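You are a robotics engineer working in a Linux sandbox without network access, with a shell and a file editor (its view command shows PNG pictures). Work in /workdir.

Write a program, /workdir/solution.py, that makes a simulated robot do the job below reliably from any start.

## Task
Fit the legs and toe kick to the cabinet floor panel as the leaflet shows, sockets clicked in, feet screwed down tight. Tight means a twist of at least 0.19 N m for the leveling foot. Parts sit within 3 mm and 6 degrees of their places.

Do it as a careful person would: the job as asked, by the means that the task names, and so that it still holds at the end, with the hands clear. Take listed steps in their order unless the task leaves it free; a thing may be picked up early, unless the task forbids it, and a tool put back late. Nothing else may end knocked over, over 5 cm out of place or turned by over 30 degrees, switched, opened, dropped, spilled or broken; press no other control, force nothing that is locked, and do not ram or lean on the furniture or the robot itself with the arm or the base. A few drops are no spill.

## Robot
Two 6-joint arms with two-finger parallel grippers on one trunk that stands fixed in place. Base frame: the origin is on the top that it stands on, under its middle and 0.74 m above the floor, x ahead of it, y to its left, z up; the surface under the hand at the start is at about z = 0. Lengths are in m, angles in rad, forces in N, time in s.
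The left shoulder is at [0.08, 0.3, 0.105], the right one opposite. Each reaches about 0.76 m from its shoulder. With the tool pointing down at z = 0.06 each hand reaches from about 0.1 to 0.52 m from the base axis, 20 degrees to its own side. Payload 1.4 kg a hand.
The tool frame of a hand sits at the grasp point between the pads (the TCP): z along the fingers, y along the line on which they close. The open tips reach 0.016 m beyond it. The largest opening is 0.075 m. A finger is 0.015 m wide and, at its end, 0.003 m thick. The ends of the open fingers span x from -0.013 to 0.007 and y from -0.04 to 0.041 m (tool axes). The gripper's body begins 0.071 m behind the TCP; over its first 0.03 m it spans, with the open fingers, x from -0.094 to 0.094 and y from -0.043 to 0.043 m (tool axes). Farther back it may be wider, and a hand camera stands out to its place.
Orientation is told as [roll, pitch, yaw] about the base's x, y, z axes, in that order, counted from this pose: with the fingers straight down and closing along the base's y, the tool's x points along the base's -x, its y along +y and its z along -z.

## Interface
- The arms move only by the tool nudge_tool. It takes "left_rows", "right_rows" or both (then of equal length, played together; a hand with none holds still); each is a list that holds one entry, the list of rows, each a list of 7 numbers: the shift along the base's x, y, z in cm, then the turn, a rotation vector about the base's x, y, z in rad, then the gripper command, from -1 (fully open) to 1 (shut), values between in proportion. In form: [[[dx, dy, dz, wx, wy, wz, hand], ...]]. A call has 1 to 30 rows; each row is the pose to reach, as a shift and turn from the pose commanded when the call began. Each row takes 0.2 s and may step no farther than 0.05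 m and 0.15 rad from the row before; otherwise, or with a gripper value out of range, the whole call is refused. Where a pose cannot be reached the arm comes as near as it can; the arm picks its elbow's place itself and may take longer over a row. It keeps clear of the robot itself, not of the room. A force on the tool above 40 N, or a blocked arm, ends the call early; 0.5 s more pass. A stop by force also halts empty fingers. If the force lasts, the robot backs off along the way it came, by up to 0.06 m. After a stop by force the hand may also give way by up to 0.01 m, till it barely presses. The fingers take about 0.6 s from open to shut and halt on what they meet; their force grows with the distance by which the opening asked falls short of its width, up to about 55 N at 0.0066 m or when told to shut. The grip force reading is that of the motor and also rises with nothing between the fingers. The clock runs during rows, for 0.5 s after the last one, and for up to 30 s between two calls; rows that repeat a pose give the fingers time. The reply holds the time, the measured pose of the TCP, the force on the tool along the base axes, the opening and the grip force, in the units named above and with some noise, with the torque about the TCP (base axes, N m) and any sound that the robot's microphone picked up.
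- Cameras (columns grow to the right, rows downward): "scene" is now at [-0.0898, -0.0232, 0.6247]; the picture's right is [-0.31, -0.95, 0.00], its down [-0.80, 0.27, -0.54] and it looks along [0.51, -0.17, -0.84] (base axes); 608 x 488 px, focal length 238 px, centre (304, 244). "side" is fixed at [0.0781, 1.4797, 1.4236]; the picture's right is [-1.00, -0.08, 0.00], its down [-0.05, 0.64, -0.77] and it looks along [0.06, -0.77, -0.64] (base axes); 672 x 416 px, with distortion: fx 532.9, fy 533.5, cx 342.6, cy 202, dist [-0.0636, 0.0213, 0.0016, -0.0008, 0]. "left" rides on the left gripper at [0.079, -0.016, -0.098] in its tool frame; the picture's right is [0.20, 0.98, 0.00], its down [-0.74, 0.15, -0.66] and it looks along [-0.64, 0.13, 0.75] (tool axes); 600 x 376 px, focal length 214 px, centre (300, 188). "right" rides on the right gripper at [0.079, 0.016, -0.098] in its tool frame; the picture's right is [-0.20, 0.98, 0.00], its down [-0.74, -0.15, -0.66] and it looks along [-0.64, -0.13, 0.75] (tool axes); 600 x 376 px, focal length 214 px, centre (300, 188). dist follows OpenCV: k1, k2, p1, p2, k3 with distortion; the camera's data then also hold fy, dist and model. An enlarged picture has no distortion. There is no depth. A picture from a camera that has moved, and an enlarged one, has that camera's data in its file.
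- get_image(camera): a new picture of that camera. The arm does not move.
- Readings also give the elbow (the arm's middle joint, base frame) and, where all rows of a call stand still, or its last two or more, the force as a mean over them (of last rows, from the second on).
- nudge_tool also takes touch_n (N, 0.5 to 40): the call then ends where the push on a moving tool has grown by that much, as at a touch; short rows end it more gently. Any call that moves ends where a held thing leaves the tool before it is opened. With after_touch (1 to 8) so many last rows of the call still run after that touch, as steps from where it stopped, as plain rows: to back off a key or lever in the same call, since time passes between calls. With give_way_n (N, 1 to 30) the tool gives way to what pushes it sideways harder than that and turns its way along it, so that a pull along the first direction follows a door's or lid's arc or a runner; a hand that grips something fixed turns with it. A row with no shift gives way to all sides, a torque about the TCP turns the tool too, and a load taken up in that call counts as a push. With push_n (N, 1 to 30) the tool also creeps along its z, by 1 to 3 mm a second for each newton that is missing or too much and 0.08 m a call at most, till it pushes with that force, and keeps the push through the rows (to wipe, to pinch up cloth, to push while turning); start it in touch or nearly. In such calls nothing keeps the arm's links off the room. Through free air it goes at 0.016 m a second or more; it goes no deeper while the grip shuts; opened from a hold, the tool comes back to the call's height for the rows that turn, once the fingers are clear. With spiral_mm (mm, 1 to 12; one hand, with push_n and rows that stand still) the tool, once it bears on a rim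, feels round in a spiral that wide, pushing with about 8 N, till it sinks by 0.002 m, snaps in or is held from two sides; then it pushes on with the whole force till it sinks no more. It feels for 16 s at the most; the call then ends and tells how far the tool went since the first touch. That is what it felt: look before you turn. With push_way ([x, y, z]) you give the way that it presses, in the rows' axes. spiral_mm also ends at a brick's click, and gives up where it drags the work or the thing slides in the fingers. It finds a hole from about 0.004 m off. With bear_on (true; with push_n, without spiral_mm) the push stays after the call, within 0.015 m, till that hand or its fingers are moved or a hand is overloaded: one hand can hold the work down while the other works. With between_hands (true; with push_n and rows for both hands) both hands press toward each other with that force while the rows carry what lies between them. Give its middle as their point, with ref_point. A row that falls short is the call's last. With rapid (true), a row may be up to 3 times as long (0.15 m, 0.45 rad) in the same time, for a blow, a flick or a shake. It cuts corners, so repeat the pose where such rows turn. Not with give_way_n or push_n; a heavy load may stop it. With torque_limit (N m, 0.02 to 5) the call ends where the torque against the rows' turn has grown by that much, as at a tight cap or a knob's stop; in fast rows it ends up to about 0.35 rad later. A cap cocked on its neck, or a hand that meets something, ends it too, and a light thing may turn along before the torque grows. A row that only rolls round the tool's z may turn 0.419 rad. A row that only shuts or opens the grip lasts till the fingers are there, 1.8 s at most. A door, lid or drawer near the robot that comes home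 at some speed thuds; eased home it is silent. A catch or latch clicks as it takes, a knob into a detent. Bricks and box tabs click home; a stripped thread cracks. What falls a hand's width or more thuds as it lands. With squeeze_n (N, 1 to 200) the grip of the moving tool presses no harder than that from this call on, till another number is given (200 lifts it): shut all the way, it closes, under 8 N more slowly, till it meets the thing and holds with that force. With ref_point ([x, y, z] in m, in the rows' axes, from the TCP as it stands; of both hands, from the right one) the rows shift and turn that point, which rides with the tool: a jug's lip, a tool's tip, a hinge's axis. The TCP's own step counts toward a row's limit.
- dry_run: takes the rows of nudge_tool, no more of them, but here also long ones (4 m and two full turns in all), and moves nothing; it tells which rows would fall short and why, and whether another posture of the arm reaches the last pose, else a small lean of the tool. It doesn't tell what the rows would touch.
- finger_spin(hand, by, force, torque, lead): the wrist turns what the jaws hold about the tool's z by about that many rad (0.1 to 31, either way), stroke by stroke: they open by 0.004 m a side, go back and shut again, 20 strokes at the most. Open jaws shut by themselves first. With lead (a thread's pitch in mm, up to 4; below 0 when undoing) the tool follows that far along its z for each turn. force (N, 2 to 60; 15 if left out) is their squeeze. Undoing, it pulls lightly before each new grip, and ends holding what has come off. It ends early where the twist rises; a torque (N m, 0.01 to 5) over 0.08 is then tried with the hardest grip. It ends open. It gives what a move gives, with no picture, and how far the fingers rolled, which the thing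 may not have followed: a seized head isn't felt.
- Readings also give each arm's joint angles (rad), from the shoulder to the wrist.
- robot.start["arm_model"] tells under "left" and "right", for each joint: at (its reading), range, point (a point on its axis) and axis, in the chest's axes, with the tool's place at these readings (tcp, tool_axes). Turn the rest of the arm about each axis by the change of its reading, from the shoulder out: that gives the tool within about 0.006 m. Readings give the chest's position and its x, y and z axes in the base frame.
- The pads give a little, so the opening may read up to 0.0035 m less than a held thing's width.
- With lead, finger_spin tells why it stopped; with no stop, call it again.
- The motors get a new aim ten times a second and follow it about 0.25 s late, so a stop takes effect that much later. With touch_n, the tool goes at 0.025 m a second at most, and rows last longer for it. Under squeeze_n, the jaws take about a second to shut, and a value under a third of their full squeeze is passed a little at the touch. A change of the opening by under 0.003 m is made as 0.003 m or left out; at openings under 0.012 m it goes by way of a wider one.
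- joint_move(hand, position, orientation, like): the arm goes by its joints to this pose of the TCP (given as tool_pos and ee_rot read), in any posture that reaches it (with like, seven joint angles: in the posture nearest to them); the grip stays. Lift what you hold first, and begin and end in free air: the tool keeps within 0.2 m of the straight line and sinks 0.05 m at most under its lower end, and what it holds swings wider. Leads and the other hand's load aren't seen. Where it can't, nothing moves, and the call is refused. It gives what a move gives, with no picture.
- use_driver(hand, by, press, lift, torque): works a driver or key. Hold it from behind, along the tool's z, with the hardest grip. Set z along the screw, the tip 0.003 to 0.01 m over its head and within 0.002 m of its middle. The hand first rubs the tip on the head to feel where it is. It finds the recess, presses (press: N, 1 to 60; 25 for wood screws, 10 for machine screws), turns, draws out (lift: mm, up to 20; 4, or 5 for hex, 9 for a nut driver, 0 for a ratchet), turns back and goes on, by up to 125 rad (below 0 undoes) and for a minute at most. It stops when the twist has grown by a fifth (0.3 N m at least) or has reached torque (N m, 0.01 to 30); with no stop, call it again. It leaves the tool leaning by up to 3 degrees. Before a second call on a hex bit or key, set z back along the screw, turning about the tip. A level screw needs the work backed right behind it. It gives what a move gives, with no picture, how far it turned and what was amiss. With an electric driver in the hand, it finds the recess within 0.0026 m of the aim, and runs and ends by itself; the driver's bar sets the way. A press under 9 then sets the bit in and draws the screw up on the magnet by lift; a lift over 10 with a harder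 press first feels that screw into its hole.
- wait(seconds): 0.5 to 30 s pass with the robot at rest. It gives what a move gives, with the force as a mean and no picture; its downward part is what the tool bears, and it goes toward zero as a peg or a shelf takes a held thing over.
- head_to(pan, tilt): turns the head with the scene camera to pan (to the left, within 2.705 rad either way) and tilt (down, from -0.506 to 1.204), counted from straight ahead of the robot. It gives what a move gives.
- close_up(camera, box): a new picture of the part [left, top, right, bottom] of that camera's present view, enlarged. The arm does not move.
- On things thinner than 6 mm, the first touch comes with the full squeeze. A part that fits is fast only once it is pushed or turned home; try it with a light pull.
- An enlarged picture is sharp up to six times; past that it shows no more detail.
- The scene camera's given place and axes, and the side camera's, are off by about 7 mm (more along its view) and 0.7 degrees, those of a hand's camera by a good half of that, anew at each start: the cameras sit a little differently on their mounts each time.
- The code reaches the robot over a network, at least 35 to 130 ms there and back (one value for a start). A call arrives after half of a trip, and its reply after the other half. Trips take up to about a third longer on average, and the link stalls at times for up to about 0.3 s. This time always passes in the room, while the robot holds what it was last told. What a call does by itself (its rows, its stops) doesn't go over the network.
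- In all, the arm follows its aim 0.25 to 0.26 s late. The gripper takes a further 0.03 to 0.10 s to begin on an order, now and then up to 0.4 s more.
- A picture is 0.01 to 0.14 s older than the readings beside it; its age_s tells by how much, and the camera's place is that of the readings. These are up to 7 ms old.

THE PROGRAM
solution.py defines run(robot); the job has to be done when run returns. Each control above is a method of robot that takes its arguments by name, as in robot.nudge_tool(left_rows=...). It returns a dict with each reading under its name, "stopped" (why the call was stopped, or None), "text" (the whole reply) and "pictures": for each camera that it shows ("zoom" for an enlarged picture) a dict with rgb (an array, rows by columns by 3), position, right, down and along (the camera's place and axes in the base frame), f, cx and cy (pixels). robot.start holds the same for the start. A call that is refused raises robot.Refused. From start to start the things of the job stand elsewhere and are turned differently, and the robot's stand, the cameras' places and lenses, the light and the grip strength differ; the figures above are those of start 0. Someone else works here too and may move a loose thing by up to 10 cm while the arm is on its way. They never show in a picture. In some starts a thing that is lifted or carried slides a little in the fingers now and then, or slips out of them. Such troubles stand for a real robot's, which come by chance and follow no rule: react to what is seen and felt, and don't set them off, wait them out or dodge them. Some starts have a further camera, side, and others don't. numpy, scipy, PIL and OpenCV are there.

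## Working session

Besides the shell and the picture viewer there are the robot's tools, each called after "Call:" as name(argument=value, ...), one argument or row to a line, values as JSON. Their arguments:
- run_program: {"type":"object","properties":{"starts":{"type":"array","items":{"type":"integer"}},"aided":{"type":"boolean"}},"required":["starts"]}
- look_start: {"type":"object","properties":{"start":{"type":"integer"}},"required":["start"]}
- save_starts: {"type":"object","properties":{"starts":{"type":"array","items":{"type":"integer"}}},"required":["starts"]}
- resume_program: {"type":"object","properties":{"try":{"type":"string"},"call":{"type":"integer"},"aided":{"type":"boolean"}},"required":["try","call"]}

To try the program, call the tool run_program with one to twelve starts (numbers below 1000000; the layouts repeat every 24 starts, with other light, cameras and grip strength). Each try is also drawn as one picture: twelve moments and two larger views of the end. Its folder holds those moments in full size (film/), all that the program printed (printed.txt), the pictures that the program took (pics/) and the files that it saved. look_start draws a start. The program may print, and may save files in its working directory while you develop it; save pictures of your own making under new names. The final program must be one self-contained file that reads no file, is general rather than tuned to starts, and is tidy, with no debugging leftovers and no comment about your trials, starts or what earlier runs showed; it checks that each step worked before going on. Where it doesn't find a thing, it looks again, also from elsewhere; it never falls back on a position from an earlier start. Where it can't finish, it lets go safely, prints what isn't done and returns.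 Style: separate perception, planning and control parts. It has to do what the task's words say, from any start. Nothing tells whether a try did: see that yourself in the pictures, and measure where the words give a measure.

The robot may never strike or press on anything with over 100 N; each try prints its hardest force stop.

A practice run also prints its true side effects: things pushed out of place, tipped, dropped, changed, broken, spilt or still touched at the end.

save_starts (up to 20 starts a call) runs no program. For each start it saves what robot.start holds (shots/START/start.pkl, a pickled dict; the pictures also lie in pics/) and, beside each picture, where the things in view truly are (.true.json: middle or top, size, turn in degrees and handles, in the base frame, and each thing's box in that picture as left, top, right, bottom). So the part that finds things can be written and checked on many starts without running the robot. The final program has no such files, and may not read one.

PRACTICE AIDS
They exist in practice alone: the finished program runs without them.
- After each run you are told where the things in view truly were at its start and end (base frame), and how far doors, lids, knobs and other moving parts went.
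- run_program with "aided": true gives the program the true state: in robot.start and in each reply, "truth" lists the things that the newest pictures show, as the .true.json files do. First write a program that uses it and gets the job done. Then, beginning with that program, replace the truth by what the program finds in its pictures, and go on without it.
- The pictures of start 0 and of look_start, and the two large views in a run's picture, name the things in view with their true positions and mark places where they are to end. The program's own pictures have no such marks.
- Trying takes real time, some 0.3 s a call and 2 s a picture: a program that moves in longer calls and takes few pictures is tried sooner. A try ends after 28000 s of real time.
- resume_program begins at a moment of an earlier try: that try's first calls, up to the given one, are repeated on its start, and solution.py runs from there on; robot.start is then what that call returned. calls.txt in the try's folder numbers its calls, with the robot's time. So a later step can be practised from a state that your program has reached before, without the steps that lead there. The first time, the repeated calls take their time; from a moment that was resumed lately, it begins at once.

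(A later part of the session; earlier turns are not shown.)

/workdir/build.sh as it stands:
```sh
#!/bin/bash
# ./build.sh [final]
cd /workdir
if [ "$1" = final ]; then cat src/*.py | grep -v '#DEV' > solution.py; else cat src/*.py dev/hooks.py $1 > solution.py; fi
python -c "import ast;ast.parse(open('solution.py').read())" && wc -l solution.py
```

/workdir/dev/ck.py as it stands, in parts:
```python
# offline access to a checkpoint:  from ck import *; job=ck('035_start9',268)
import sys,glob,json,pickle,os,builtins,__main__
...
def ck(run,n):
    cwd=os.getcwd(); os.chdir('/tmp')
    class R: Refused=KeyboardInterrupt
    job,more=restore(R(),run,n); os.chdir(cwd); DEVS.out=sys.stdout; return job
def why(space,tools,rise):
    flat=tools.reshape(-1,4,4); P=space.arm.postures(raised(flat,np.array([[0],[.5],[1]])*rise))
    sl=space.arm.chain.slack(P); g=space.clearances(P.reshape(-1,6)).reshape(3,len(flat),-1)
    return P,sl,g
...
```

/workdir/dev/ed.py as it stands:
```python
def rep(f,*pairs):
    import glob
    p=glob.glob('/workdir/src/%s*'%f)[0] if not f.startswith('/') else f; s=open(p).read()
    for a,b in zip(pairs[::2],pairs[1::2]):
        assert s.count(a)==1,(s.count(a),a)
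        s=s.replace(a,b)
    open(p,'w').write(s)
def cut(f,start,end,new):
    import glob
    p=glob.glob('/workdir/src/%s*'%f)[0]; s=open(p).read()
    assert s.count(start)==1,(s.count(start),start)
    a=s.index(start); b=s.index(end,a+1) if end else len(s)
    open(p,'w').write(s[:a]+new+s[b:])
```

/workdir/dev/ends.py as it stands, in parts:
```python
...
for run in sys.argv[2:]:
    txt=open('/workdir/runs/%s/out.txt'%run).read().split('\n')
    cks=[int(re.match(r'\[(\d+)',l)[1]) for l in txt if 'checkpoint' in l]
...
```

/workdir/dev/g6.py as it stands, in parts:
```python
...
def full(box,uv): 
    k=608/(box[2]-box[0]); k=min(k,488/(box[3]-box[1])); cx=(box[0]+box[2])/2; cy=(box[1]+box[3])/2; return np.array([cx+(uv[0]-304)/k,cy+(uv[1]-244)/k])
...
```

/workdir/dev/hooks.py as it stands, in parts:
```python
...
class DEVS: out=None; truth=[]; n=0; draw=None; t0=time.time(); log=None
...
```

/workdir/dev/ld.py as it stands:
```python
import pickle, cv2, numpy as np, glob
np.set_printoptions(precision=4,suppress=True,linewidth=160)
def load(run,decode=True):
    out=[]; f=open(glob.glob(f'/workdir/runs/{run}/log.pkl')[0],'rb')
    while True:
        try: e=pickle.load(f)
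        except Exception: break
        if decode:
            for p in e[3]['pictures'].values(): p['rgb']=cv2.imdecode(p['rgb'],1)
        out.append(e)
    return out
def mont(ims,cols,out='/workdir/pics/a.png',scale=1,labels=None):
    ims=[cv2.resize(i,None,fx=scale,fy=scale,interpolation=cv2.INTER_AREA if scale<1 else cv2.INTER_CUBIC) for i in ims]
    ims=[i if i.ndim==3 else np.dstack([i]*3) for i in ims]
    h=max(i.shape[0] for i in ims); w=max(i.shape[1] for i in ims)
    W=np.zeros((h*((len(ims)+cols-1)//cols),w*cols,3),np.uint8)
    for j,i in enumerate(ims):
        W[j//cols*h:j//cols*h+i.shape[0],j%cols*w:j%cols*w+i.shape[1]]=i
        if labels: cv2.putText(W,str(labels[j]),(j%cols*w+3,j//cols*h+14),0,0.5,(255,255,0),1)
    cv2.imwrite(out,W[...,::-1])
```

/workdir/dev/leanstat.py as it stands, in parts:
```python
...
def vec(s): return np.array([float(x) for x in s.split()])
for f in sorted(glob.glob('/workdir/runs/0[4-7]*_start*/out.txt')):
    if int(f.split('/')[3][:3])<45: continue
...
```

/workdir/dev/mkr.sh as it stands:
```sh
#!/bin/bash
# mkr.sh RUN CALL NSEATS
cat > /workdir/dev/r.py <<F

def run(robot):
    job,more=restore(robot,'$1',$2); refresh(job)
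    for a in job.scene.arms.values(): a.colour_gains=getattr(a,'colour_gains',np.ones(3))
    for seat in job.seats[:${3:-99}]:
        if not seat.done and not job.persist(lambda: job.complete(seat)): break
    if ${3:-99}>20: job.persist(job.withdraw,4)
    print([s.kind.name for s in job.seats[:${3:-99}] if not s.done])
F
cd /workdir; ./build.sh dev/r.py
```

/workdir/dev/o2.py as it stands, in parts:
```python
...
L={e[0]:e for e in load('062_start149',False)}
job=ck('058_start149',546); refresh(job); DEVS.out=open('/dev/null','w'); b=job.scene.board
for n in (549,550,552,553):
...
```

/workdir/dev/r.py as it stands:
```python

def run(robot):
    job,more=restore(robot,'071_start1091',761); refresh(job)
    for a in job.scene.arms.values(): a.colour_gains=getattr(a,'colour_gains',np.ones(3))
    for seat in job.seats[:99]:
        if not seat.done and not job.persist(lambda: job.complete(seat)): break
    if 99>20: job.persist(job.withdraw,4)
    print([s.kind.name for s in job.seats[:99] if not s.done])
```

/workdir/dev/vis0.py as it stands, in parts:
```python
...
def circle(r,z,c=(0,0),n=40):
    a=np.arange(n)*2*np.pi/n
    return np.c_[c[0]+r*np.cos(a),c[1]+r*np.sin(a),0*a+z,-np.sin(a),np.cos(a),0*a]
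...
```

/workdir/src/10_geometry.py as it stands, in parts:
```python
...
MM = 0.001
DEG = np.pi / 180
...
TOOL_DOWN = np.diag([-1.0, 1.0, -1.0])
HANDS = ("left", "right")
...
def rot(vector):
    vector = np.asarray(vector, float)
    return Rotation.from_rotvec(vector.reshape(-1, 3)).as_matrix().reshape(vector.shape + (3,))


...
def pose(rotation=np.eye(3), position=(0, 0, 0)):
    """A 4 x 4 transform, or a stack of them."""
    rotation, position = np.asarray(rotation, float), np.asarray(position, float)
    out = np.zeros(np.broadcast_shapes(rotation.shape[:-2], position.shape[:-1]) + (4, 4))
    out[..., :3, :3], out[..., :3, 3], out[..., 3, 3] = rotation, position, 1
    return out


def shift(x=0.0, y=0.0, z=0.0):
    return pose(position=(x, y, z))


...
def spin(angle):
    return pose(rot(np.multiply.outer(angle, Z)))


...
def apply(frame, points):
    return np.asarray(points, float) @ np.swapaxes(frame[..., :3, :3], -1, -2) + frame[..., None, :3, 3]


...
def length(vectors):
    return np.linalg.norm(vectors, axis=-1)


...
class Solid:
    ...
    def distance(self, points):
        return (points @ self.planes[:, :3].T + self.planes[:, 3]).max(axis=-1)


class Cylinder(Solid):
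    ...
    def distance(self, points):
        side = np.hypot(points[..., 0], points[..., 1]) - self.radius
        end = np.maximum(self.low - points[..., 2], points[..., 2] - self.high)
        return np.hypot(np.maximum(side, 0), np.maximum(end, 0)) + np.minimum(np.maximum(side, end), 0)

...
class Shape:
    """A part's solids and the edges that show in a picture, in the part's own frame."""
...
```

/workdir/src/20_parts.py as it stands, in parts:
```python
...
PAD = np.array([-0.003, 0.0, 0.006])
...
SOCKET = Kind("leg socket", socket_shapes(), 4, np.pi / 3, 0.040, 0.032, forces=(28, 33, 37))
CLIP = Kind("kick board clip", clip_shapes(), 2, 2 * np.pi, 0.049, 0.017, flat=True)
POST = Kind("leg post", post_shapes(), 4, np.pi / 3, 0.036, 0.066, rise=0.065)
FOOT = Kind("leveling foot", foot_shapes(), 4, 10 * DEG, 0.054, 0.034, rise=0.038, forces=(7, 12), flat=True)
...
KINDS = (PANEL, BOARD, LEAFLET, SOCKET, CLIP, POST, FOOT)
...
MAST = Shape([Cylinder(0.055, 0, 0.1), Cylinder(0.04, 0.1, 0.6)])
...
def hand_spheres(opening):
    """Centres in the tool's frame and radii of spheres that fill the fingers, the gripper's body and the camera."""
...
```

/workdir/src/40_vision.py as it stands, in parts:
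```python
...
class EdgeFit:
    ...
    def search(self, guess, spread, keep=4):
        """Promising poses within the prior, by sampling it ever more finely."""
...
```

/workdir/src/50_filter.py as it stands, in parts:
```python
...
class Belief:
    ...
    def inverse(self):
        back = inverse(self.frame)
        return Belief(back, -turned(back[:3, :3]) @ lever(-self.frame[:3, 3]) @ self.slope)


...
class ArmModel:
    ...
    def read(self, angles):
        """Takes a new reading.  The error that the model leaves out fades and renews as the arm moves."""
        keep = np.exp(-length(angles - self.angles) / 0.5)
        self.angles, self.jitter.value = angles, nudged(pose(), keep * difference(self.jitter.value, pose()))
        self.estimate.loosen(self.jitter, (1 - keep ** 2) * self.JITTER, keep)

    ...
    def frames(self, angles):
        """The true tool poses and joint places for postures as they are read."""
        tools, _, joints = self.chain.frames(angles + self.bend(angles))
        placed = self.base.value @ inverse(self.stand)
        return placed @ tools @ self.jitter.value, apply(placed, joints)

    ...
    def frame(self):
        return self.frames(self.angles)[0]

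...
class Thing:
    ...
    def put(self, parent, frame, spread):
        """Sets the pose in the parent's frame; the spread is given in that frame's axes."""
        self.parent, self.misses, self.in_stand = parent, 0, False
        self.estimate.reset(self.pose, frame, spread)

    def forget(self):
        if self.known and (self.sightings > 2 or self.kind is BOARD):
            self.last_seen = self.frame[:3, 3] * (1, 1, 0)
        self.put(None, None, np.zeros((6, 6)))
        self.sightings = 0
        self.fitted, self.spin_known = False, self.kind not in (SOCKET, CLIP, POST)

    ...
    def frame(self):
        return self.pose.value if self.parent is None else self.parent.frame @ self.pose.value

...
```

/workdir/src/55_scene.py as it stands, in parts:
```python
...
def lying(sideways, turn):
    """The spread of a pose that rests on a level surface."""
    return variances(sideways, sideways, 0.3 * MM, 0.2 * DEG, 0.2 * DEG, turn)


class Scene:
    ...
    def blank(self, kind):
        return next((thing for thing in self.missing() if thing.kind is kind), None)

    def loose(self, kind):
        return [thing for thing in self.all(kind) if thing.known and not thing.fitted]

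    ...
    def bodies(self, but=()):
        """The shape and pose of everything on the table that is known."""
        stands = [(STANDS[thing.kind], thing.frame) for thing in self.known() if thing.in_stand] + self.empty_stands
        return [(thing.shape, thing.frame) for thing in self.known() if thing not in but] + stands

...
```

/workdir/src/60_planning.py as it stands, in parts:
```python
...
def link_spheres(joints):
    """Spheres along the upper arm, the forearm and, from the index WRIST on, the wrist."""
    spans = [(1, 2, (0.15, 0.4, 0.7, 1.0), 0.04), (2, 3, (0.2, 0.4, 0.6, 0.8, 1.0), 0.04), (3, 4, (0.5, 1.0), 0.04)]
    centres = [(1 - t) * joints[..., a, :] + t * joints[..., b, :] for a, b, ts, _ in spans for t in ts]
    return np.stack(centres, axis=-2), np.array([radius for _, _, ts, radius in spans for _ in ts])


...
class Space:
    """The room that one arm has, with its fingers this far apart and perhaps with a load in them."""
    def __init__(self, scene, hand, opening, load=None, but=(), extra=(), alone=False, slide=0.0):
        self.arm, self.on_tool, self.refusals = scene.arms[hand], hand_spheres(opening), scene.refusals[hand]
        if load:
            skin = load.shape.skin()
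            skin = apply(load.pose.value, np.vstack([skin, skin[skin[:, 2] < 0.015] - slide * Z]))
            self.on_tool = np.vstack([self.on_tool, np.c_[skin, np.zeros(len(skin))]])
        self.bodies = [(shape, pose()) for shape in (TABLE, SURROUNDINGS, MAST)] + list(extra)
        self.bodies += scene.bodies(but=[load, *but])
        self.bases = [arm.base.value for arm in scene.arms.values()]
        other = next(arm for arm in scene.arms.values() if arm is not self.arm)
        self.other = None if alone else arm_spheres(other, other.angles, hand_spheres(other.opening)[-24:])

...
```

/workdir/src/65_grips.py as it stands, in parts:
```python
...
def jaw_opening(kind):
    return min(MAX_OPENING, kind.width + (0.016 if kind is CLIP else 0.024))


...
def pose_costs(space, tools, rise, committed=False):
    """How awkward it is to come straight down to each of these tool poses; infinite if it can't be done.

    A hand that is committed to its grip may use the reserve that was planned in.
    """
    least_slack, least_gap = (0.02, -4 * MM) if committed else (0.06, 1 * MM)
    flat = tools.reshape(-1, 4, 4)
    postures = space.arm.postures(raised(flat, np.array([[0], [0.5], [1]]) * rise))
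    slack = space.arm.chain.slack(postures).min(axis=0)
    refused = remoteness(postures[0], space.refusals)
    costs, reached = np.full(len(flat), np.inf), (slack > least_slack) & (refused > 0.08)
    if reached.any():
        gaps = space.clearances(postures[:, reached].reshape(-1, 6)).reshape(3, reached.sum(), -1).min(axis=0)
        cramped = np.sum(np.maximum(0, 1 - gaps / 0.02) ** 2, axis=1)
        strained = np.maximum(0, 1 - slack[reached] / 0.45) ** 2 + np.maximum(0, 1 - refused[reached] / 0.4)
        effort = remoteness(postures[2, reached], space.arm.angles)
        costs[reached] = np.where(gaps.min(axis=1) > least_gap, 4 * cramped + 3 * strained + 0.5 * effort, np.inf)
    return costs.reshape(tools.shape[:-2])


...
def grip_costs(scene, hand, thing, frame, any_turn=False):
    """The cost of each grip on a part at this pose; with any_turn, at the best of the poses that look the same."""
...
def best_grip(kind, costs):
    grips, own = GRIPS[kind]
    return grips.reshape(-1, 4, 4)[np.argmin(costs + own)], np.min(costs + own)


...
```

```bash
cd /workdir/dev; cat > y.py <<'E'
from ck import *
np.set_printoptions(precision=3,suppress=True,linewidth=170)
job=ck('073_start203',732); sc=job.scene
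foot=sc.blank(FOOT) or sc.loose(FOOT)[0]
foot.put(None,shift(0.158,-0.306,0),lying(1*MM,1*DEG))
a=sc.arms['right']; print(a.chain.base,a.chain.limits.T, a.base.value[:3,3])
for hand in HANDS:
    space=Space(sc,hand,jaw_opening(FOOT),but=[foot],alone=True)
    leans=np.arange(-70,71,10)*DEG
    leaning = pose(rot(np.outer(leans, Y)) @ TOOL_DOWN) @ shift(*-PAD)
    turns=np.arange(0,360,10)*DEG
    grips = shift(z=FOOT.grip_height) @ spin(turns)[:, None] @ leaning
    P,sl,g=why(space,foot.frame@grips,FOOT.rise)
    sl=sl.min(0); g=g.min(0); score=np.minimum(sl/10,g.min(1))
    for k in np.argsort(-score)[:10]:
        print(hand,'turn',k//len(leans)*10,'lean',round(leans[k%len(leans)]/DEG),'slack %.2f'%sl[k],'gap %.1f'%(1e3*g[k].min()),g[k].argmin(),len(g[k]),P[0,k])
E
python y.py
```

```text
[ 0.06 -0.3 ] [[-2.58 -1.54  0.03 -1.54  0.03 -2.06]
 [ 3.02  2.06  3.05  1.54  3.11  2.06]] [ 0.07 -0.3  -0.  ]
left turn 240 lean -50 slack 0.21 gap -7.8 24 25 [ 1.24  0.97  0.91  0.64  0.94 -0.6 ]
left turn 50 lean 40 slack -0.12 gap -3.5 24 25 [1.17 1.09 0.78 0.94 0.93 2.18]
left turn 260 lean -60 slack 0.85 gap -14.0 24 25 [ 1.28  0.76  1.46 -0.03  1.16 -0.23]
left turn 250 lean -50 slack 0.42 gap -14.6 24 25 [ 1.27  0.88  1.09  0.45  1.07 -0.43]
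left turn 250 lean -60 slack 0.74 gap -15.8 19 25 [ 1.24  0.8   1.36  0.09  0.99 -0.36]
left turn 240 lean -60 slack 0.57 gap -17.7 19 25 [ 1.21  0.88  1.2   0.26  0.82 -0.52]
left turn 50 lean 50 slack -0.18 gap -10.6 22 25 [1.14 1.03 1.03 0.65 0.78 2.24]
left turn 260 lean -50 slack 0.55 gap -20.6 24 25 [ 1.3   0.83  1.2   0.34  1.22 -0.28]
left turn 270 lean -60 slack 0.91 gap -21.7 24 25 [ 1.33  0.73  1.52 -0.09  1.35 -0.11]
left turn 40 lean 60 slack 0.01 gap -23.4 22 25 [1.1  1.24 0.72 0.83 0.54 2.05]
right turn 340 lean 50 slack 0.02 gap 0.7 24 25 [-0.22  0.44  2.18  1.37  1.52  0.12]
right turn 330 lean 50 slack 0.02 gap -0.9 24 25 [-0.33  0.43  2.19  1.36  1.48  0.16]
right turn 320 lean 50 slack 0.04 gap -1.9 24 25 [-0.44  0.42  2.22  1.35  1.43  0.21]
right turn 50 lean 20 slack 0.19 gap -2.2 24 25 [ 0.43 -0.2   2.46  1.17  1.75 -0.39]
right turn 310 lean 50 slack 0.05 gap -2.2 24 25 [-0.56  0.39  2.25  1.33  1.38  0.25]
right turn 300 lean 20 slack 0.19 gap -2.4 24 25 [-0.55 -0.2   2.46  1.17  1.45  0.51]
right turn 40 lean 30 slack 0.14 gap -2.4 24 25 [ 0.39  0.02  2.38  1.22  1.76 -0.24]
right turn 310 lean 30 slack 0.14 gap -2.5 24 25 [-0.5   0.02  2.38  1.22  1.43  0.36]
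right turn 50 lean 30 slack 0.15 gap -3.0 24 25 [ 0.49 -0.01  2.41  1.21  1.79 -0.31]
right turn 300 lean 30 slack 0.15 gap -3.1 24 25 [-0.6  -0.01  2.41  1.21  1.4   0.42]
```

```bash
cd /workdir/dev; cat > y.py <<'E'
from ck import *
import re
np.set_printoptions(precision=3,suppress=True,linewidth=170)
for f in sorted(glob.glob('/workdir/runs/0[4-7]*_start*/out.txt')):
    run=f.split('/')[3]
    if int(run[:3])<45 or 60<int(run[:3])<71: continue
    L=open(f).read().splitlines()
    for i,l in enumerate(L):
        m=re.search(r'SETBACK the (.*) is not where it was',l)
        if not m or 'panel' in l: continue
        old=next(x for x in L[i::-1] if 'CARRY' in x or 'DRAG' in x)
        nx=next((x for x in L[i:] if 'FOUND '+m[1] in x),None); c=next((x for x in L[i:] if 'checkpoint' in x),None)
        if not nx: continue
        p=np.array([float(x) for x in re.search(r'\[([-\d ]+)\] True',nx)[1].split()])*MM
        o=np.array([float(x) for x in re.findall(r'\[([-\d. ]+)\]',old)[0].split()])
        try:
            job=ck(run,int(c.split()[3])); DEVS.out=open('/dev/null','w')
        except Exception as e: print(run,'x',repr(e)[:50]); continue
        sc=job.scene; kind=next(k for k in KINDS if k.name==m[1])
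        r={SOCKET:.027,CLIP:.0245,POST:.018,FOOT:.027}.get(kind,0)
        g=min(sh.distance(apply(inverse(fr),p+0.012*Z))[0] for sh,fr in sc.bodies() if length(fr[:2,3]-p[:2])>0.02)-r
        print(run,m[1][-6:],o[:2],p,'moved %.0f gap %.0f base %.0f'%(1e3*length((p-o)[:2]),1e3*g,1e3*min(length(p[:2]-a.chain.base) for a in sc.arms.values())))
E
python y.py
```

```text
046_start1043 d clip [0.39 0.47] [0.36 0.52 0.  ] moved 54 gap 118 base 373
046_start1055 g foot [ 0.08 -0.51] [ 0.18 -0.5   0.  ] moved 97 gap 11 base 234
049_start103 socket [0.27 0.17] [0.28 0.24 0.  ] moved 70 gap 47 base 230
049_start109 socket [0.13 0.19] [0.19 0.19 0.  ] moved 58 gap 57 base 170
050_start112 g foot [ 0.25 -0.56] [ 0.33 -0.59  0.  ] moved 87 gap 26 base 398
050_start119 socket [0.27 0.27] [0.21 0.3  0.  ] moved 68 gap 77 base 150
050_start122  board [ 0.39 -0.25] [ 0.36 -0.18  0.01] moved 75 gap 13 base 321
050_start122  board [ 0.38 -0.2 ] [ 0.39 -0.23  0.01] moved 30 gap 39 base 332
050_start123 socket [0.14 0.22] [0.15 0.17 0.  ] moved 56 gap 55 base 164
052_start112 socket [0.18 0.2 ] [0.12 0.16 0.  ] moved 69 gap 56 base 153
052_start120 d clip [0.39 0.28] [0.4  0.23 0.  ] moved 50 gap 48 base 344
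052_start122 socket [0.22 0.11] [0.32 0.14 0.  ] moved 103 gap 55 base 301
052_start122  board [ 0.35 -0.21] [ 0.35 -0.22  0.02] moved 6 gap 15 base 301
052_start122  board [ 0.35 -0.22] [ 0.35 -0.21  0.03] moved 8 gap 19 base 304
052_start122  board [ 0.35 -0.21] [ 0.35 -0.19  0.03] moved 21 gap 21 base 310
052_start122  board [ 0.35 -0.19] [ 0.35 -0.21  0.03] moved 25 gap 21 base 301
052_start122  board [ 0.35 -0.22] [ 0.35 -0.23  0.03] moved 8 gap 18 base 303
052_start122  board [ 0.35 -0.23] [ 0.35 -0.21  0.03] moved 16 gap 22 base 302
052_start125 g foot [ 0.15 -0.58] [ 0.17 -0.63  0.  ] moved 52 gap 107 base 346
052_start126 socket [0.13 0.06] [0.14 0.16 0.  ] moved 96 gap 35 base 162
052_start127 g foot [ 0.16 -0.54] [ 0.13 -0.49  0.  ] moved 59 gap 11 base 201
052_start130 socket [0.28 0.25] [0.36 0.25 0.  ] moved 82 gap 19 base 307
052_start132 socket [0.13 0.2 ] [0.11 0.12 0.  ] moved 78 gap 41 base 182
053_start140 d clip [0.36 0.11] [0.42 0.09 0.  ] moved 62 gap 7 base 415
053_start141 socket [0.18 0.18] [0.11 0.14 0.  ] moved 84 gap 67 base 165
058_start149 socket [0.09 0.08] [0.11 0.16 0.  ] moved 78 gap 30 base 152
058_start152 d clip [ 0.1 -0.1] [ 0.03 -0.13  0.  ] moved 81 gap 119 base 170
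058_start153 d clip [0.46 0.11] [0.36 0.12 0.  ] moved 98 gap 51 base 351
058_start154 g foot [ 0.16 -0.64] [ 0.07 -0.61  0.  ] moved 92 gap 115 base 312
071_start1091 d clip [0.35 0.35] [0.41 0.34 0.  ] moved 61 gap 26 base 351
073_start191 socket [0.08 0.12] [0.08 0.02 0.  ] moved 103 gap 69 base 284
073_start194 socket [0.13 0.2 ] [0.14 0.11 0.  ] moved 90 gap 25 base 205
073_start195 socket [0.27 0.16] [0.18 0.15 0.  ] moved 88 gap 27 base 195
073_start203 g foot [ 0.13 -0.22] [ 0.16 -0.31  0.  ] moved 92 gap 24 base 97
```

```bash
cd /workdir/dev; cat > feas.py <<'E'
from ck import *
import re
np.set_printoptions(precision=3,suppress=True,linewidth=170)
WH=float(sys.argv[1])
def cps(run):
    L=open('/workdir/runs/%s/out.txt'%run).read().splitlines(); out={}; c=None
    for l in L:
        if 'checkpoint' in l: c=int(l.split()[3])
        m=re.search(r'CARRY \w+ (.*?) \[',l)
        if m: out.setdefault(m[1],[]).append(c)
    return {k:sorted(set(v)) for k,v in out.items()}
for run in sys.argv[2:]:
    C=cps(run)
    for kind,r in((SOCKET,.027),(FOOT,.027)):
        job=ck(run,C[kind.name][0]); DEVS.out=open('/dev/null','w'); sc=job.scene
        L=sc.loose(kind); places=np.array([t.frame[:3,3] for t in L])
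        for t in L[1:]: t.forget()
        t=L[0]; sc.whim=WH
        xs=np.arange(-0.06,0.5,0.015); lo,hi=places[:,1].min()-0.11,places[:,1].max()+0.11
        print(run,kind.name)
        n=bad=0; rows=[]
        ys=np.arange(hi,lo,-0.015)
        for x in xs[::-1]:
            row=''
            for y in ys:
                p=np.array([x,y,0])
                if length(places-p).min()>0.11: row+=' '; continue
                bodies=sc.bodies(but=[t])+[(MAST,pose())]+[(Shape([Cylinder(0.04,0,.1)]),a.base.value) for a in sc.arms.values()]
                g=min(sh.distance(apply(inverse(fr),p+0.012*Z))[0] for sh,fr in bodies)-r
                if g<0.007: row+='o'; continue
                t.put(None,shift(*p),lying(1*MM,1*DEG)); t.spin_known=True
                hs=sorted(HANDS,key=lambda h:length(p[:2]-sc.arms[h].chain.base))
                c=best_grip(kind,grip_costs(sc,hs[0],t,t.frame))[1]
                if np.isinf(c): c=best_grip(kind,grip_costs(sc,hs[1],t,t.frame))[1]
                n+=1; bad+=np.isinf(c); row+='#' if np.isinf(c) else '+' if c>9+WH else '.'
            if row.strip(): print('%5.2f %s'%(x,row))
        print('y %.2f..%.2f bad %d of %d'%(hi,lo,bad,n))
E
(time python feas.py 0 073_start187 073_start227 > /tmp/f1.txt) 2>&1 | grep real & python feas.py 0 073_start186 > /tmp/f2.txt; wait; python - <<'E'
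a=(open('/tmp/f1.txt').read()+open('/tmp/f2.txt').read()).split('073_')[1:]
for grp in (a[0::2],a[1::2]):
    B=[g.splitlines() for g in grp]
    for i in range(max(map(len,B))): print(''.join((b[i] if i<len(b) else '').ljust(38) for b in B).rstrip())
E
```

```text
real	1m35.005s
start187 leg socket                   start227 leg socket                   start186 leg socket
 0.39                 oo               0.40       oooooo                     0.34       ooo  ooooo
 0.38              oooooooo            0.39      oooooooo.                   0.33     .....ooooooooo
 0.36             .ooooooooo           0.38     .oooooooo.oooooo             0.32    ......oooooooooo
 0.34      ........oooooooooo          0.36    ...oooooo.oooooooo            0.30   ........oooooooooo
 0.33    ...........ooooooooo          0.34   ....oooooo.ooooooooo           0.28  ..........ooo..oooo
 0.32   ............oooooooooo         0.33   ............oooooooo           0.27  ...............oooo
 0.30  ...................oooo         0.32   ............ooooooooo          0.26  ...............ooooo
 0.28  ..................ooooo         0.30   .............oooooooo          0.24  ..............oooooo
 0.27  ..................ooooo         0.28   ..............ooooooo          0.22  ..............oooooo
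 0.26  .................oooooo         0.27   ..............ooooooo          0.21  ..............ooooo
 0.24  .................oooooo         0.26  ................ooooooo         0.20  ..............ooooo
 0.22  .................ooooo          0.24  .................oooooo         0.18   .............ooooo
 0.21  .................oooo           0.22  .................ooooooo        0.16   .............ooooo
 0.20  .................oooo           0.21  .................ooooooo        0.15    ............oooooo
 0.18   .................oooo          0.20  ..................oooooo        0.14      ..........oooooo
 0.16    .................oooo         0.18  ..................oooooo        0.12       ..........oooo
 0.15     ................ooooo        0.16  ..................oooooo        0.10       ..........oooo
 0.14      ######..........ooo.        0.15   ..................#oo..        0.09       ...........ooo
 0.12      #oooo##.............        0.14   ..............#######+         0.08       ##.........#oo
 0.10       oooooo##............       0.12    .............##oooo#          0.06      ####.......oooo
 0.09       oooooo###...........       0.10      ......  .###ooooo           0.04      ####.......oooo
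 0.08        oooooo##+.........        0.09                #ooooo            0.03      ###.......ooooo
 0.06         ooooo####......oo       y 0.60..0.23 bad 15 of 268             0.01       #........ooooo
 0.04           ooo####......oo                                              0.00       .........oooo
 0.03              ####.....oo                                              -0.01        ........oooo
 0.01               #.......o                                               -0.03        ........ooo
 0.00                ......                                                 -0.04          .......o
y 0.41..0.03 bad 29 of 338                                                  -0.06            ...
                                                                            y 0.30..0.00 bad 15 of 284
start187 leveling foot                start227 leveling foot                start186 leveling foot
 0.40      ooo..                       0.49            .........             0.43        ......
 0.39    ooooo....                     0.48           oo.........            0.42      o.........
 0.38   ooooo......                    0.47          oooo.........           0.40     ooo.........
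 0.36   ooooo.......                   0.45          oooo.........           0.39     ooo..........
 0.34  ooooooo.......                  0.43         oooooo.........          0.38    oooo..........
 0.33  ooooooo..........               0.42         oooooo.........          0.36    oooo..........
 0.32  oooooo.............             0.40         oooooo.........          0.34    oooo..........
 0.30  oooooo..............            0.39         ooooo..........          0.33    oooo..........
 0.28  oooooo..............#           0.38         ooooo.........           0.32    oooo...........#
 0.27  oooooo..............##          0.36          ooooo........           0.30    oooo...........##
 0.26  oooooo..............##          0.34          ooooo............       0.28     ooo...........###
 0.24   ooooo..............##          0.33           ooo..............      0.27     ooo...........####
 0.22    oooo..............##          0.32             o...............     0.26      oo...........#####
 0.21     ooo..............##          0.30            oo................    0.24        ...........#####
 0.20    oooo..............##          0.28           ooo................    0.22         ..........#####
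 0.18   ooooo..............##          0.27          oooo.................   0.21         ..........#####
 0.16   ooooo..............##          0.26         ooooo.................   0.20      oo...........#####
 0.15  oooooo..............###         0.24         ooooo.................   0.18    oooo...........#####
 0.14  ooooo...............##          0.22     ooooooooo.................   0.16   ooooo...........####
 0.12  ooo.................##          0.21    oooooooooo................    0.15  oooooo...........####
 0.10  ....................##          0.20   ooooooooooo................    0.14  oooooo...........###
 0.09  ....................#           0.18  oooooooooooo...............     0.12  oooooo...........###
 0.08  ....................#           0.16  oooooooooooo..............      0.10  ooooo............###
 0.06  ....................            0.15  ooooooooooo####.........        0.09  oooo.............###
 0.04   .................              0.14  .....oooo#oooo##...             0.08  .................##
 0.03    ..........                    0.12  ......###oooooo##..             0.06  .................#
 0.01     ........                     0.10  .......#oooooooo#               0.04  .................
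 0.00       ...                        0.09  ......#ooooooo                  0.03   .............
y -0.40..-0.75 bad 28 of 381           0.08  ....###oooooo                   0.01    ..........
                                       0.06   ...###oooooo                   0.00     .......
                                       0.04    .####ooooo                   y -0.45..-0.79 bad 63 of 395
                                       0.03     ..+##oo
                                      y -0.11..-0.55 bad 27 of 368
```

```bash
cd /workdir/dev; cat > x.py <<'E'
from ed import *
rep('60','''        self.bases = [arm.base.value for arm in scene.arms.values()]
''','''        self.bases, self.daring = [arm.base.value for arm in scene.arms.values()], 6 * MM * min(scene.whim, 3)
''')
rep('65','''    A hand that is committed to its grip may use the reserve that was planned in.
''','''    A hand that is committed to its grip may use the reserve that was planned in.  After setbacks it is left more
    and more to the robot to say how near to its own body a hand may come.
''','''        costs[reached] = np.where(gaps''','''        gaps[:, -1] += space.daring
        costs[reached] = np.where(gaps''')
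E
python x.py; sed -i 's/for kind,r in((SOCKET,.027),(FOOT,.027)):/for kind,r in [((SOCKET,.027),(FOOT,.027))[run.endswith("227")]]:/' feas.py; python feas.py 3 073_start187 > /tmp/f1.txt & python feas.py 3 073_start227 > /tmp/f2.txt; wait; paste <(tail -13 /tmp/f1.txt | cut -c1-40 | awk '{printf "%-40s\n",$0}') <(tail -13 /tmp/f2.txt); cd ..; dev/mkr.sh 073_start203 732
```

```text
 0.16    .................oooo          	 0.20   ooooooooooo................ 
 0.15     ................ooooo         	 0.18  oooooooooooo...............  
 0.14      ..++............ooo.         	 0.16  oooooooooooo..............   
 0.12      +oooo++.............         	 0.15  ooooooooooo.............     
 0.10       oooooo+.............        	 0.14  .....oooo+oooo.....          
 0.09       oooooo+.............        	 0.12  ........+oooooo+...          
 0.08        oooooo............         	 0.10  .......+oooooooo+            
 0.06         ooooo+.........oo         	 0.09  .......ooooooo               
 0.04           ooo+.........oo         	 0.08  ......+oooooo                
 0.03              +........oo          	 0.06   .....+oooooo                
 0.01               ........o           	 0.04    .....ooooo                 
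 0.00                ......             	 0.03     ....+oo                   
y 0.41..0.03 bad 0 of 338               	y -0.11..-0.55 bad 0 of 368
2705 solution.py
```

Call:
resume_program(
  try="runs/073_start203",
  call=732,
)

```text
start 203: the program ran to its end; ended at 1520 s after 136 calls; force stops 0; side effects: none; picture: runs/074_start203/film.png
truly, at the start (base frame, m): leg post middle [0.21, -0.225, 0.057], turned -90.0 degrees; leg post middle [0.28, -0.225, 0.057], turned -90.0 degrees; leg post middle [0.35, -0.225, 0.057], turned -90.0 degrees; leg post middle [0.42, -0.225, 0.057], turned -90.0 degrees; kick board clip middle [0.356, 0.35, 0.015], turned -95.0 degrees; kick board clip middle [0.39, 0.475, 0.015], turned -87.0 degrees; toe kick board middle [0.365, 0.28, 0.042], turned 0.0 degrees; leg socket middle [0.183, 0.339, 0.019], turned -100.0 degrees; leveling foot middle [0.13, -0.222, 0.02], turned -91.0 degrees; leg socket middle [0.196, 0.488, 0.019], turned -44.0 degrees; leveling foot middle [0.206, -0.321, 0.02], turned -100.0 degrees; leg socket middle [0.27, 0.369, 0.019], turned -83.0 degrees; leveling foot middle [0.412, -0.33, 0.02], turned -113.0 degrees; leg socket middle [0.294, 0.469, 0.019], turned -59.0 degrees; leveling foot middle [0.257, -0.436, 0.02], turned -94.0 degrees; cabinet floor panel middle [0.3, 0.03, 0.009], turned -90.0 degrees
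truly, at the end (base frame, m): leg post middle [0.355, 0.165, 0.075], turned -28.0 degrees; leg post middle [0.224, -0.105, 0.075], turned -31.0 degrees; leg post middle [0.354, -0.105, 0.075], turned -87.0 degrees; leg post middle [0.225, 0.164, 0.075], turned 23.0 degrees; kick board clip middle [0.369, -0.105, 0.038], turned -90.0 degrees; kick board clip middle [0.37, 0.165, 0.038], turned -90.0 degrees; toe kick board middle [0.4, 0.03, 0.062], turned -90.0 degrees; leg socket middle [0.224, -0.105, 0.027], turned -149.0 degrees; leveling foot middle [0.225, -0.105, 0.124], turned -72.0 degrees; leg socket middle [0.225, 0.165, 0.027], turned -95.0 degrees; leveling foot middle [0.225, 0.164, 0.125], turned -79.0 degrees; leg socket middle [0.355, 0.165, 0.027], turned -151.0 degrees; leveling foot middle [0.355, -0.105, 0.124], turned -81.0 degrees; leg socket middle [0.354, -0.105, 0.027], turned 149.0 degrees; leveling foot middle [0.355, 0.165, 0.124], turned -63.0 degrees; screw box middle [0.358, -0.691, 0.238], turned -86.0 degrees
Setback: no hand can do this with the leveling foot
Setback: no hand can do this with the leveling foot
Setback: stopped in row 12 (right hand): the arm was blocked; the commanded pose is now the measure
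[]
```

```bash
cd /workdir; diff -r src src_bak_10; grep -nE "CARRY|pushed|FITTED|SETB|REFUSED|pick miss|gripped|ANCHOR|checkpoint" runs/074_start203/out.txt | cut -c1-210 | head -40
```

```text
diff -r src/60_planning.py src_bak_10/60_planning.py
43c43
<         self.bases, self.daring = [arm.base.value for arm in scene.arms.values()], 6 * MM * min(scene.whim, 3)
---
>         self.bases = [arm.base.value for arm in scene.arms.values()]
diff -r src/65_grips.py src_bak_10/65_grips.py
36,37c36
<     A hand that is committed to its grip may use the reserve that was planned in.  After setbacks it is left more
<     and more to the robot to say how near to its own body a hand may come.
---
>     A hand that is committed to its grip may use the reserve that was planned in.
50d48
<         gaps[:, -1] += space.daring
1:[732 0s] checkpoint 732 []
15:[734 5s] SETBACK no hand can do this with the leveling foot 
16:[734 5s] checkpoint 734 []
24:[736 11s] SETBACK no hand can do this with the leveling foot 
25:[736 11s] checkpoint 736 []
42:[741 23s] REFUSED right [ 0.15 -0.3   0.04] [ 0.43 -0.21  2.47  1.18  1.75 -0.4 ]
43:[744 26s] REFUSED right [ 0.15 -0.3   0.04] [-0.56 -0.21  2.47  1.18  1.45  0.49]
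44:[745 28s] REFUSED right [ 0.16 -0.3   0.04] [ 0.39  0.01  2.38  1.22  1.76 -0.25]
45:[748 31s] REFUSED right [ 0.16 -0.3   0.04] [-0.61 -0.01  2.41  1.21  1.41  0.41]
46:[751 34s] CARRY right leveling foot [ 0.16 -0.3   0.  ] [ 0.3  -0.38  0.  ] False 18.03081266260011 [ 13.08  28.05 -48.82]
53:[760 46s] pick miss [-0.46 -0.29  0.64  0.56 -0.57 -1.03] [-0.76 -0.53  3.25 -2.32 -2.41  1.75]
55:[761 48s] gripped 0.053 0.054
63:[768 63s] SETBACK stopped in row 12 (right hand): the arm was blocked; the commanded pose is now the measured one 
64:[768 63s] checkpoint 768 []
66:[770 66s]   move right t 1345.9 tool [ 318.  -384.3   72.4] lead [ 2  0 -1  2 -2  1] F [-0.8, -0.5, 0.8] T [0.0, 0.0, -0.01] w 0.053 ANCHOR  stops so far: 1
73:[776 79s] CARRY right leveling foot [ 0.32 -0.38  0.  ] [ 0.23 -0.1   0.11] True 2.444572785011194 [  8.72 -18.71  49.48]
82:[784 93s] pick miss [ 0.95 -0.2   0.93 -0.46 -4.35 -5.2 ] [ 0.56 -0.39  4.28 -1.63 -4.    0.86]
84:[785 96s] gripped 0.052 0.054
118:[799 143s]    pushed 7 [ 0.18 -0.82  0.18 -3.33  1.51 -0.74] 
128:[802 147s] FITTED leveling foot [-0.04 -0.15  0.08 -8.63  5.3  -0.63] 
260:[866 411s] checkpoint 866 []
```

```bash
cd /workdir; sed -n 46,72p runs/074_start203/out.txt | cut -c1-230; sed -n 759,770p runs/074_start203/calls.txt | cut -c1-200; ls runs/074_start203/
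```

```text
[751 34s] CARRY right leveling foot [ 0.16 -0.3   0.  ] [ 0.3  -0.38  0.  ] False 18.03081266260011 [ 13.08  28.05 -48.82]
[752 37s]   move right t 1325.3 tool [ 153.2 -306.4   81.9] lead [1327 -363 -383   11   57  948] F [1.1, 1.4, 0.5] T [-0.09, 0.06, 0.01] w 0.0748  
[753 37s]     track leveling foot q 0.62 n 47 s 2.6 d 0.21 [ 155 -305    1] True 
[754 38s]     track leveling foot q 0.46 n 47 s 3.4 d 0.21 [ 155 -304    1] True 
[758 42s]   move right t 1329.6 tool [ 154.6 -305.    59.6] lead [  3 -28 -52  86  -6   4] F [0.6, -0.2, 2.2] T [0.07, 0.1, -0.01] w 0.0748  
[759 43s]     track leveling foot q 0.78 n 45 s 2.2 d 0.19 [ 155 -304    1] True 
[760 46s]   move right t 1332.9 tool [ 155.1 -304.9   41.6] lead [  7 -33 -38  71   1  -1] F [0.4, 1.3, 3.7] T [0.08, 0.1, -0.03] w 0.0748  
[760 46s] pick miss [-0.46 -0.29  0.64  0.56 -0.57 -1.03] [-0.76 -0.53  3.25 -2.32 -2.41  1.75]
[761 48s]   move right t 1334.7 tool [ 154.5 -304.4   40.9] lead [  2  12   2 -13  -3   4] F [0.3, -0.2, 1.8] T [-0.06, 0.01, 0.03] w 0.053  
[761 48s] gripped 0.053 0.054
[762 50s]   move right t 1336.0 tool [ 153.9 -304.5   78.7] lead [   2   89   95 -187   -4    4] F [2.7, 0.8, -3.3] T [-0.05, -0.11, -0.08] w 0.053  
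[763 52s]   move right t 1337.5 tool [ 196.3 -333.7   86.8] lead [ 102  -87  147   19   26 -151] F [1.3, -0.8, -0.2] T [0.03, 0.05, 0.14] w 0.053  
[764 55s]   move right t 1339.2 tool [ 271.7 -334.8  105.1] lead [ 103   -1   15  106  336 -439] F [-0.2, 1.0, -0.6] T [-0.04, 0.06, 0.08] w 0.053  
[765 57s]   move right t 1340.5 tool [ 300.2 -378.8   83.4] lead [  63  -49   -3  154  -44 -304] F [-3.1, 3.3, -0.2] T [0.04, -0.14, 0.07] w 0.053  
[766 58s]     track leveling foot q 0.66 n 37 s 8.3 d 0.17 [ 302 -379   46] True 
[767 59s]     track leveling foot q 0.73 n 39 s 0.7 d 0.17 [ 302 -379   46] True 
[768 63s]   move right t 1344.1 tool [ 299.5 -378.8   57. ] lead [  0 -45 -50  82   0  12] F [0.0, 0.7, 0.1] T [0.0, 0.04, -0.01] w 0.053  STOP row 12 (right hand): the arm was blocked; the commanded pose is  the right forearm lea
[768 63s] SETBACK stopped in row 12 (right hand): the arm was blocked; the commanded pose is now the measured one 
[768 63s] checkpoint 768 []
[769 65s]   move right t 1345.1 tool [ 318.1 -383.6   72.8] lead [-37  -3  78 -27   9 -54] F [-5.0, 3.2, -1.2] T [-0.12, -0.06, 0.07] w 0.053   stops so far: 1
[770 66s]   move right t 1345.9 tool [ 318.  -384.3   72.4] lead [ 2  0 -1  2 -2  1] F [-0.8, -0.5, 0.8] T [0.0, 0.0, -0.01] w 0.053 ANCHOR  stops so far: 1
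[771 67s]     track leveling foot q 0.58 n 39 s 0.7 d 0.17 [ 321 -385   36] True 
[772 68s]     track leveling foot q 0.75 n 39 s 1.1 d 0.17 [ 321 -384   36] True 
[773 72s]   move right t 1349.6 tool [ 319.  -382.5   43.5] lead [ -7 -61 -59 109  -4  -5] F [1.1, -1.0, 2.4] T [0.04, 0.12, 0.0] w 0.053   stops so far: 1
[774 76s]   move right t 1352.6 tool [ 320.9 -382.2   40.1] lead [-1 -3 -3 15  2  0] F [0.1, -0.9, 6.0] T [-0.13, 0.21, 0.03] w 0.053   stops so far: 1
[775 78s]   move right t 1353.9 tool [ 321.8 -383.1   36.7] lead [  0   7  18 -15   1   2] F [1.6, -2.1, 4.0] T [0.08, 0.1, 0.0] w 0.0751   stops so far: 1
[776 79s]   move right t 1355.4 tool [ 320.5 -382.4   71.7] lead [   0   68  100 -170    1    0] F [1.1, -2.3, -2.2] T [-0.03, -0.03, -0.01] w 0.0751   stops so far: 1
759 1329.7 s get_image
760 1332.9 s nudge_tool
761 1334.7 s nudge_tool
762 1336.0 s nudge_tool
763 1337.5 s nudge_tool
764 1339.2 s nudge_tool
765 1340.5 s nudge_tool
766 1340.7 s get_image
767 1340.9 s close_up
768 1344.1 s nudge_tool
769 1345.1 s nudge_tool
770 1345.9 s joint_move
calls.txt
ck_732.pkl
ck_734.pkl
ck_736.pkl
ck_768.pkl
ck_866.pkl
film
film.png
log.pkl
out.txt
pics
printed.txt
solution.py
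```

```bash
cd /workdir; sed -n 62p runs/074_start203/out.txt | cut -c150-600; grep -n "def load" -A12 dev/ld.py; cd dev; python - <<'E'
from ld import *
for e in load('074_start203',False):
    if e[0]==768: print(e[3]['text'][:900])
E
```

```text
2 (right hand): the arm was blocked; the commanded pose is  the right forearm leant on something, up to 11 N stops so far: 1
3:def load(run,decode=True):
4-    out=[]; f=open(glob.glob(f'/workdir/runs/{run}/log.pkl')[0],'rb')
5-    while True:
6-        try: e=pickle.load(f)
7-        except Exception: break
8-        if decode:
9-            for p in e[3]['pictures'].values(): p['rgb']=cv2.imdecode(p['rgb'],1)
10-        out.append(e)
11-    return out
12-def mont(ims,cols,out='/workdir/pics/a.png',scale=1,labels=None):
13-    ims=[cv2.resize(i,None,fx=scale,fy=scale,interpolation=cv2.INTER_AREA if scale<1 else cv2.INTER_CUBIC) for i in ims]
14-    ims=[i if i.ndim==3 else np.dstack([i]*3) for i in ims]
15-    h=max(i.shape[0] for i in ims); w=max(i.shape[1] for i in ims)
t: 1344.1
left_tool_pos: [0.1878, 0.4445, 0.1957]
left_ee_rot: [-0.002, -0.276, 0.895]
left_contact_force: [-0.3, -0.7, 0.3]
left_ft_torque: [0.02, 0.0, 0.03]
left_width: 0.0721
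left_gripper_force: 0.0
left_joint angles: [-0.848, -0.339, 0.0, 1.806, 1.398, 1.581, 0.045]
left_elbow: [0.0151, 0.2489, 0.3539]
right_tool_pos: [0.3016, -0.3847, 0.0541]
right_ee_rot: [-0.019, 0.49, -2.107]
right_contact_force: [0.0, 0.7, 0.1]
right_ft_torque: [0.0, 0.04, -0.01]
right_width: 0.053
right_gripper_force: 53.7
right_joint angles: [-0.792, 0.11, 0.0, 2.171, 1.016, 1.103, 1.274]
right_elbow: [0.0941, -0.3351, 0.3671]
right joints allow a turn about the tool's z of: [0.698, -3.491]
the right forearm leant on something, up to 11 N
chest position: [-0.0, 0.0002, 0.105]
chest axes: [[1.0, 0.0, 0.0], [0.0, 1.0, 0.0], [0.0, 0.0, 1.0]]
stops so far: 1
stopped in row 12 (right hand): the arm was blocked; the
```

```bash
cd /workdir; grep -HE "leant|struck|hit |bump|rammed" runs/0{4[5-9],5*,6*,7*}_start*/out.txt | sed 's/runs\///; s/\/out.txt//' | sed -E 's/lead .* w 0\.[0-9]+//' | cut -c1-220 | head -30; grep -n "def note_move" -A14 dev/hooks.py | cut -c1-260
```

```text
053_start141:[486 1258s]   move right t 810.7 tool [ 198.4 -473.6  208.7]    the right upper arm leant on something, up to 6 N
053_start141:[487 1259s]   move right t 811.5 tool [ 196.8 -477.1  208. ]  ANCHOR  the right upper arm leant on something, up to 5 N
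074_start203:[768 63s]   move right t 1344.1 tool [ 299.5 -378.8   57. ]   STOP row 12 (right hand): the arm was blocked; the commanded pose is  the right forearm leant on something, up to 11 N stops so far: 1
34:def note_move(arm,opt):
35-    r=arm.reply; h=arm.hand
36-    note('  move',h,'t %.1f'%r['t'],'tool',np.round(1e3*arm.model.frame[:3,3],1),'lead',np.round(1e3*(arm.aim-arm.model.angles)).astype(int),'F',r[h+'_contact_force'],'T',r[h+'_ft_torque'],'w',r[h+'_width'],opt or '',('STOP '+r['stopped'][11:75]) if r['stop
37-POST_STAND,BOARD_STAND=STANDS[POST],STANDS[BOARD]
38-def _names():
39-    g=globals(); d={id(v):k for k,v in g.items() if isinstance(v,(type,Kind,Shape)) and getattr(v,'__module__',None)==Kind.__module__}
40-    return d
41-def checkpoint(job,**more):
42-    names=_names()
43-    class P(pickle.Pickler):
44-        def persistent_id(s,o):
45-            if isinstance(o,Logged): return 'ROBOT'
46-            if isinstance(o,Picture): return 'PICTURE'
47-            return names.get(id(o))
48-    with open('ck_%d.pkl'%DEVS.n,'wb') as f: P(f).dump((job,more,DEVS.n,job.arms['left'].robot.start['pictures']['left']['f']))
```

```bash
cd /workdir/dev; cat > y.py <<'E'
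from ld import *
import numpy as np,glob,json,pickle
np.set_printoptions(precision=3,suppress=True,linewidth=170)
for s in (1008,1010,1017,1019,1043,1067):
    d=pickle.load(open(f'/workdir/shots/{s}/start.pkl','rb'))
    T={}
    for f in glob.glob(f'/workdir/shots/{s}/pics/*.true.json'):
        j=json.load(open(f)); j=j if isinstance(j,list) else j.get('things',j)
        for t in j: T[t.get('name',t.get('thing'))]=t
    print(s,s%24,d['right_tool_pos'],d['left_tool_pos'],[(k,v.get('middle')) for k,v in T.items() if 'leg' not in k and 'foot' not in k and 'kick' not in k], list(d['pictures']))
E
python y.py
```

```text
1008 0 [0.1588, -0.5377, 0.1192] [0.4005, 0.2944, 0.1124] [('screw box', None)] ['scene', 'right', 'left', 'side']
1010 2 [0.3987, -0.2953, 0.1207] [0.3985, 0.2952, 0.116] [('cabinet base leaflet', None), ('cabinet floor panel', None)] ['scene', 'right', 'left', 'side']
1017 9 [0.3982, -0.2948, 0.1209] [0.3973, 0.2946, 0.1152] [('cabinet base leaflet', None)] ['scene', 'right', 'left', 'side']
1019 11 [0.3992, -0.2945, 0.1255] [0.3955, 0.295, 0.1295] [('cabinet floor panel', None)] ['scene', 'right', 'left', 'side']
1043 11 [0.3993, -0.2944, 0.1237] [0.3954, 0.295, 0.1341] [('cabinet floor panel', None)] ['scene', 'right', 'left', 'side']
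1067 11 [0.399, -0.2944, 0.1253] [0.3953, 0.2947, 0.1296] [('cabinet floor panel', None)] ['scene', 'right', 'left', 'side']
```

```bash
cd /workdir/dev; cat > y.py <<'E'
from ck import *
np.set_printoptions(precision=3,suppress=True,linewidth=170)
job=ck('074_start203',768); sc=job.scene; a=sc.arms['right']
q=np.array([-0.792, 0.11, 2.171, 1.016, 1.103, 1.274])
T,ax,P=a.chain.frames(q); print(P,T[:3,3]); S=hand_spheres(0.053); W=apply(T,S[:,:3]); print('hand min y',(W[:,1]-S[:,3]).min(), 'camera',(T@a.read_mount)[:3,3])
c,r=link_spheres(P); print((length(W[:,None]-c[4:9])-S[:,3:]-r[4:9]).min())
E
python y.py; ls ../runs/074_start203/film ../runs/074_start203/pics | head -30 | tr '\n' ' '; cat ../shots/1019/pics/*side.json | tr -d ' \n' | cut -c1-400
```

```text
[[ 0.06 -0.3   0.06]
 [ 0.07 -0.31  0.1 ]
 [ 0.09 -0.33  0.37]
 [ 0.25 -0.49  0.25]
 [ 0.27 -0.51  0.17]
 [ 0.25 -0.47  0.15]] [ 0.3  -0.38  0.05]
hand min y -0.5283363966154191 camera [ 0.33 -0.37  0.18]
-0.013911892236231412
../runs/074_start203/film: 00_0s.png 01_53s.png 02_91s.png 03_150s.png 04_235s.png 05_338s.png 06_527s.png 07_691s.png 08_860s.png 09_1063s.png 10_1243s.png 11_1520s.png  ../runs/074_start203/pics: 793_right.json 793_right.png 795_right.json 795_right.png 797_right.json 797_right.png 800_right.json 800_right.png 802_right.json 802_right.png 815_right.json 815_right.png 816_zoom.json 816_zoom.png 821_right.json {"position":[-0.608,1.4216,1.4147],"right":[-0.8193,-0.5734,0.0],"down":[-0.3629,0.5185,-0.7743],"along":[0.444,-0.6344,-0.6328],"f":532.9,"cx":342.6,"cy":202.0,"fy":533.5,"dist":[-0.0636,0.0213,0.0016,-0.0008,0],"model":"radial","age_s":0.097}
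```

View /workdir/shots/1019/pics/000_side.png

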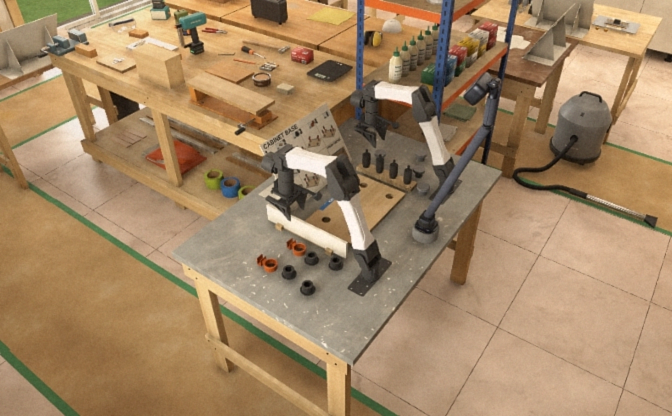

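```bash
cd /workdir/dev; cat > y.py <<'E'
from ld import *
import numpy as np,pickle,cv2
def proj(p,P):
    d=np.asarray(P)-p['position']; c=np.stack([d@np.array(p[k]) for k in('right','down','along')],-1)
    return c[:,:2]/c[:,2:]*p['f']+(p['cx'],p['cy']),c[:,2]
ims=[]
for s,cam,wall,dx in((1019,'scene',-.53,0),(1008,'right',-.73,0),(1008,'scene',-.73,0),(1010,'scene',-.78,-.05)):
    p=pickle.load(open(f'/workdir/shots/{s}/start.pkl','rb'))['pictures'][cam]
    im=np.ascontiguousarray((255*(p['rgb']/255)**.7).astype(np.uint8))
    for x in np.arange(-0.1,0.7,0.1):
        q,z=proj(p,np.c_[np.full(50,x+dx),np.full(50,wall),np.linspace(0,.6,50)])
        for u in q[z>0.03]: cv2.circle(im,tuple(u.astype(int)),1,(0,255,0) if abs(x-.3)>.01 else (255,0,255),-1)
    q,z=proj(p,np.c_[np.linspace(-.1,.7,100),np.full(100,wall),np.zeros(100)])
    for u in q[z>0.03]: cv2.circle(im,tuple(u.astype(int)),1,(255,0,0),-1)
    ims.append(im)
mont(ims,2)
E
python y.py
```

```text
(no output)
```

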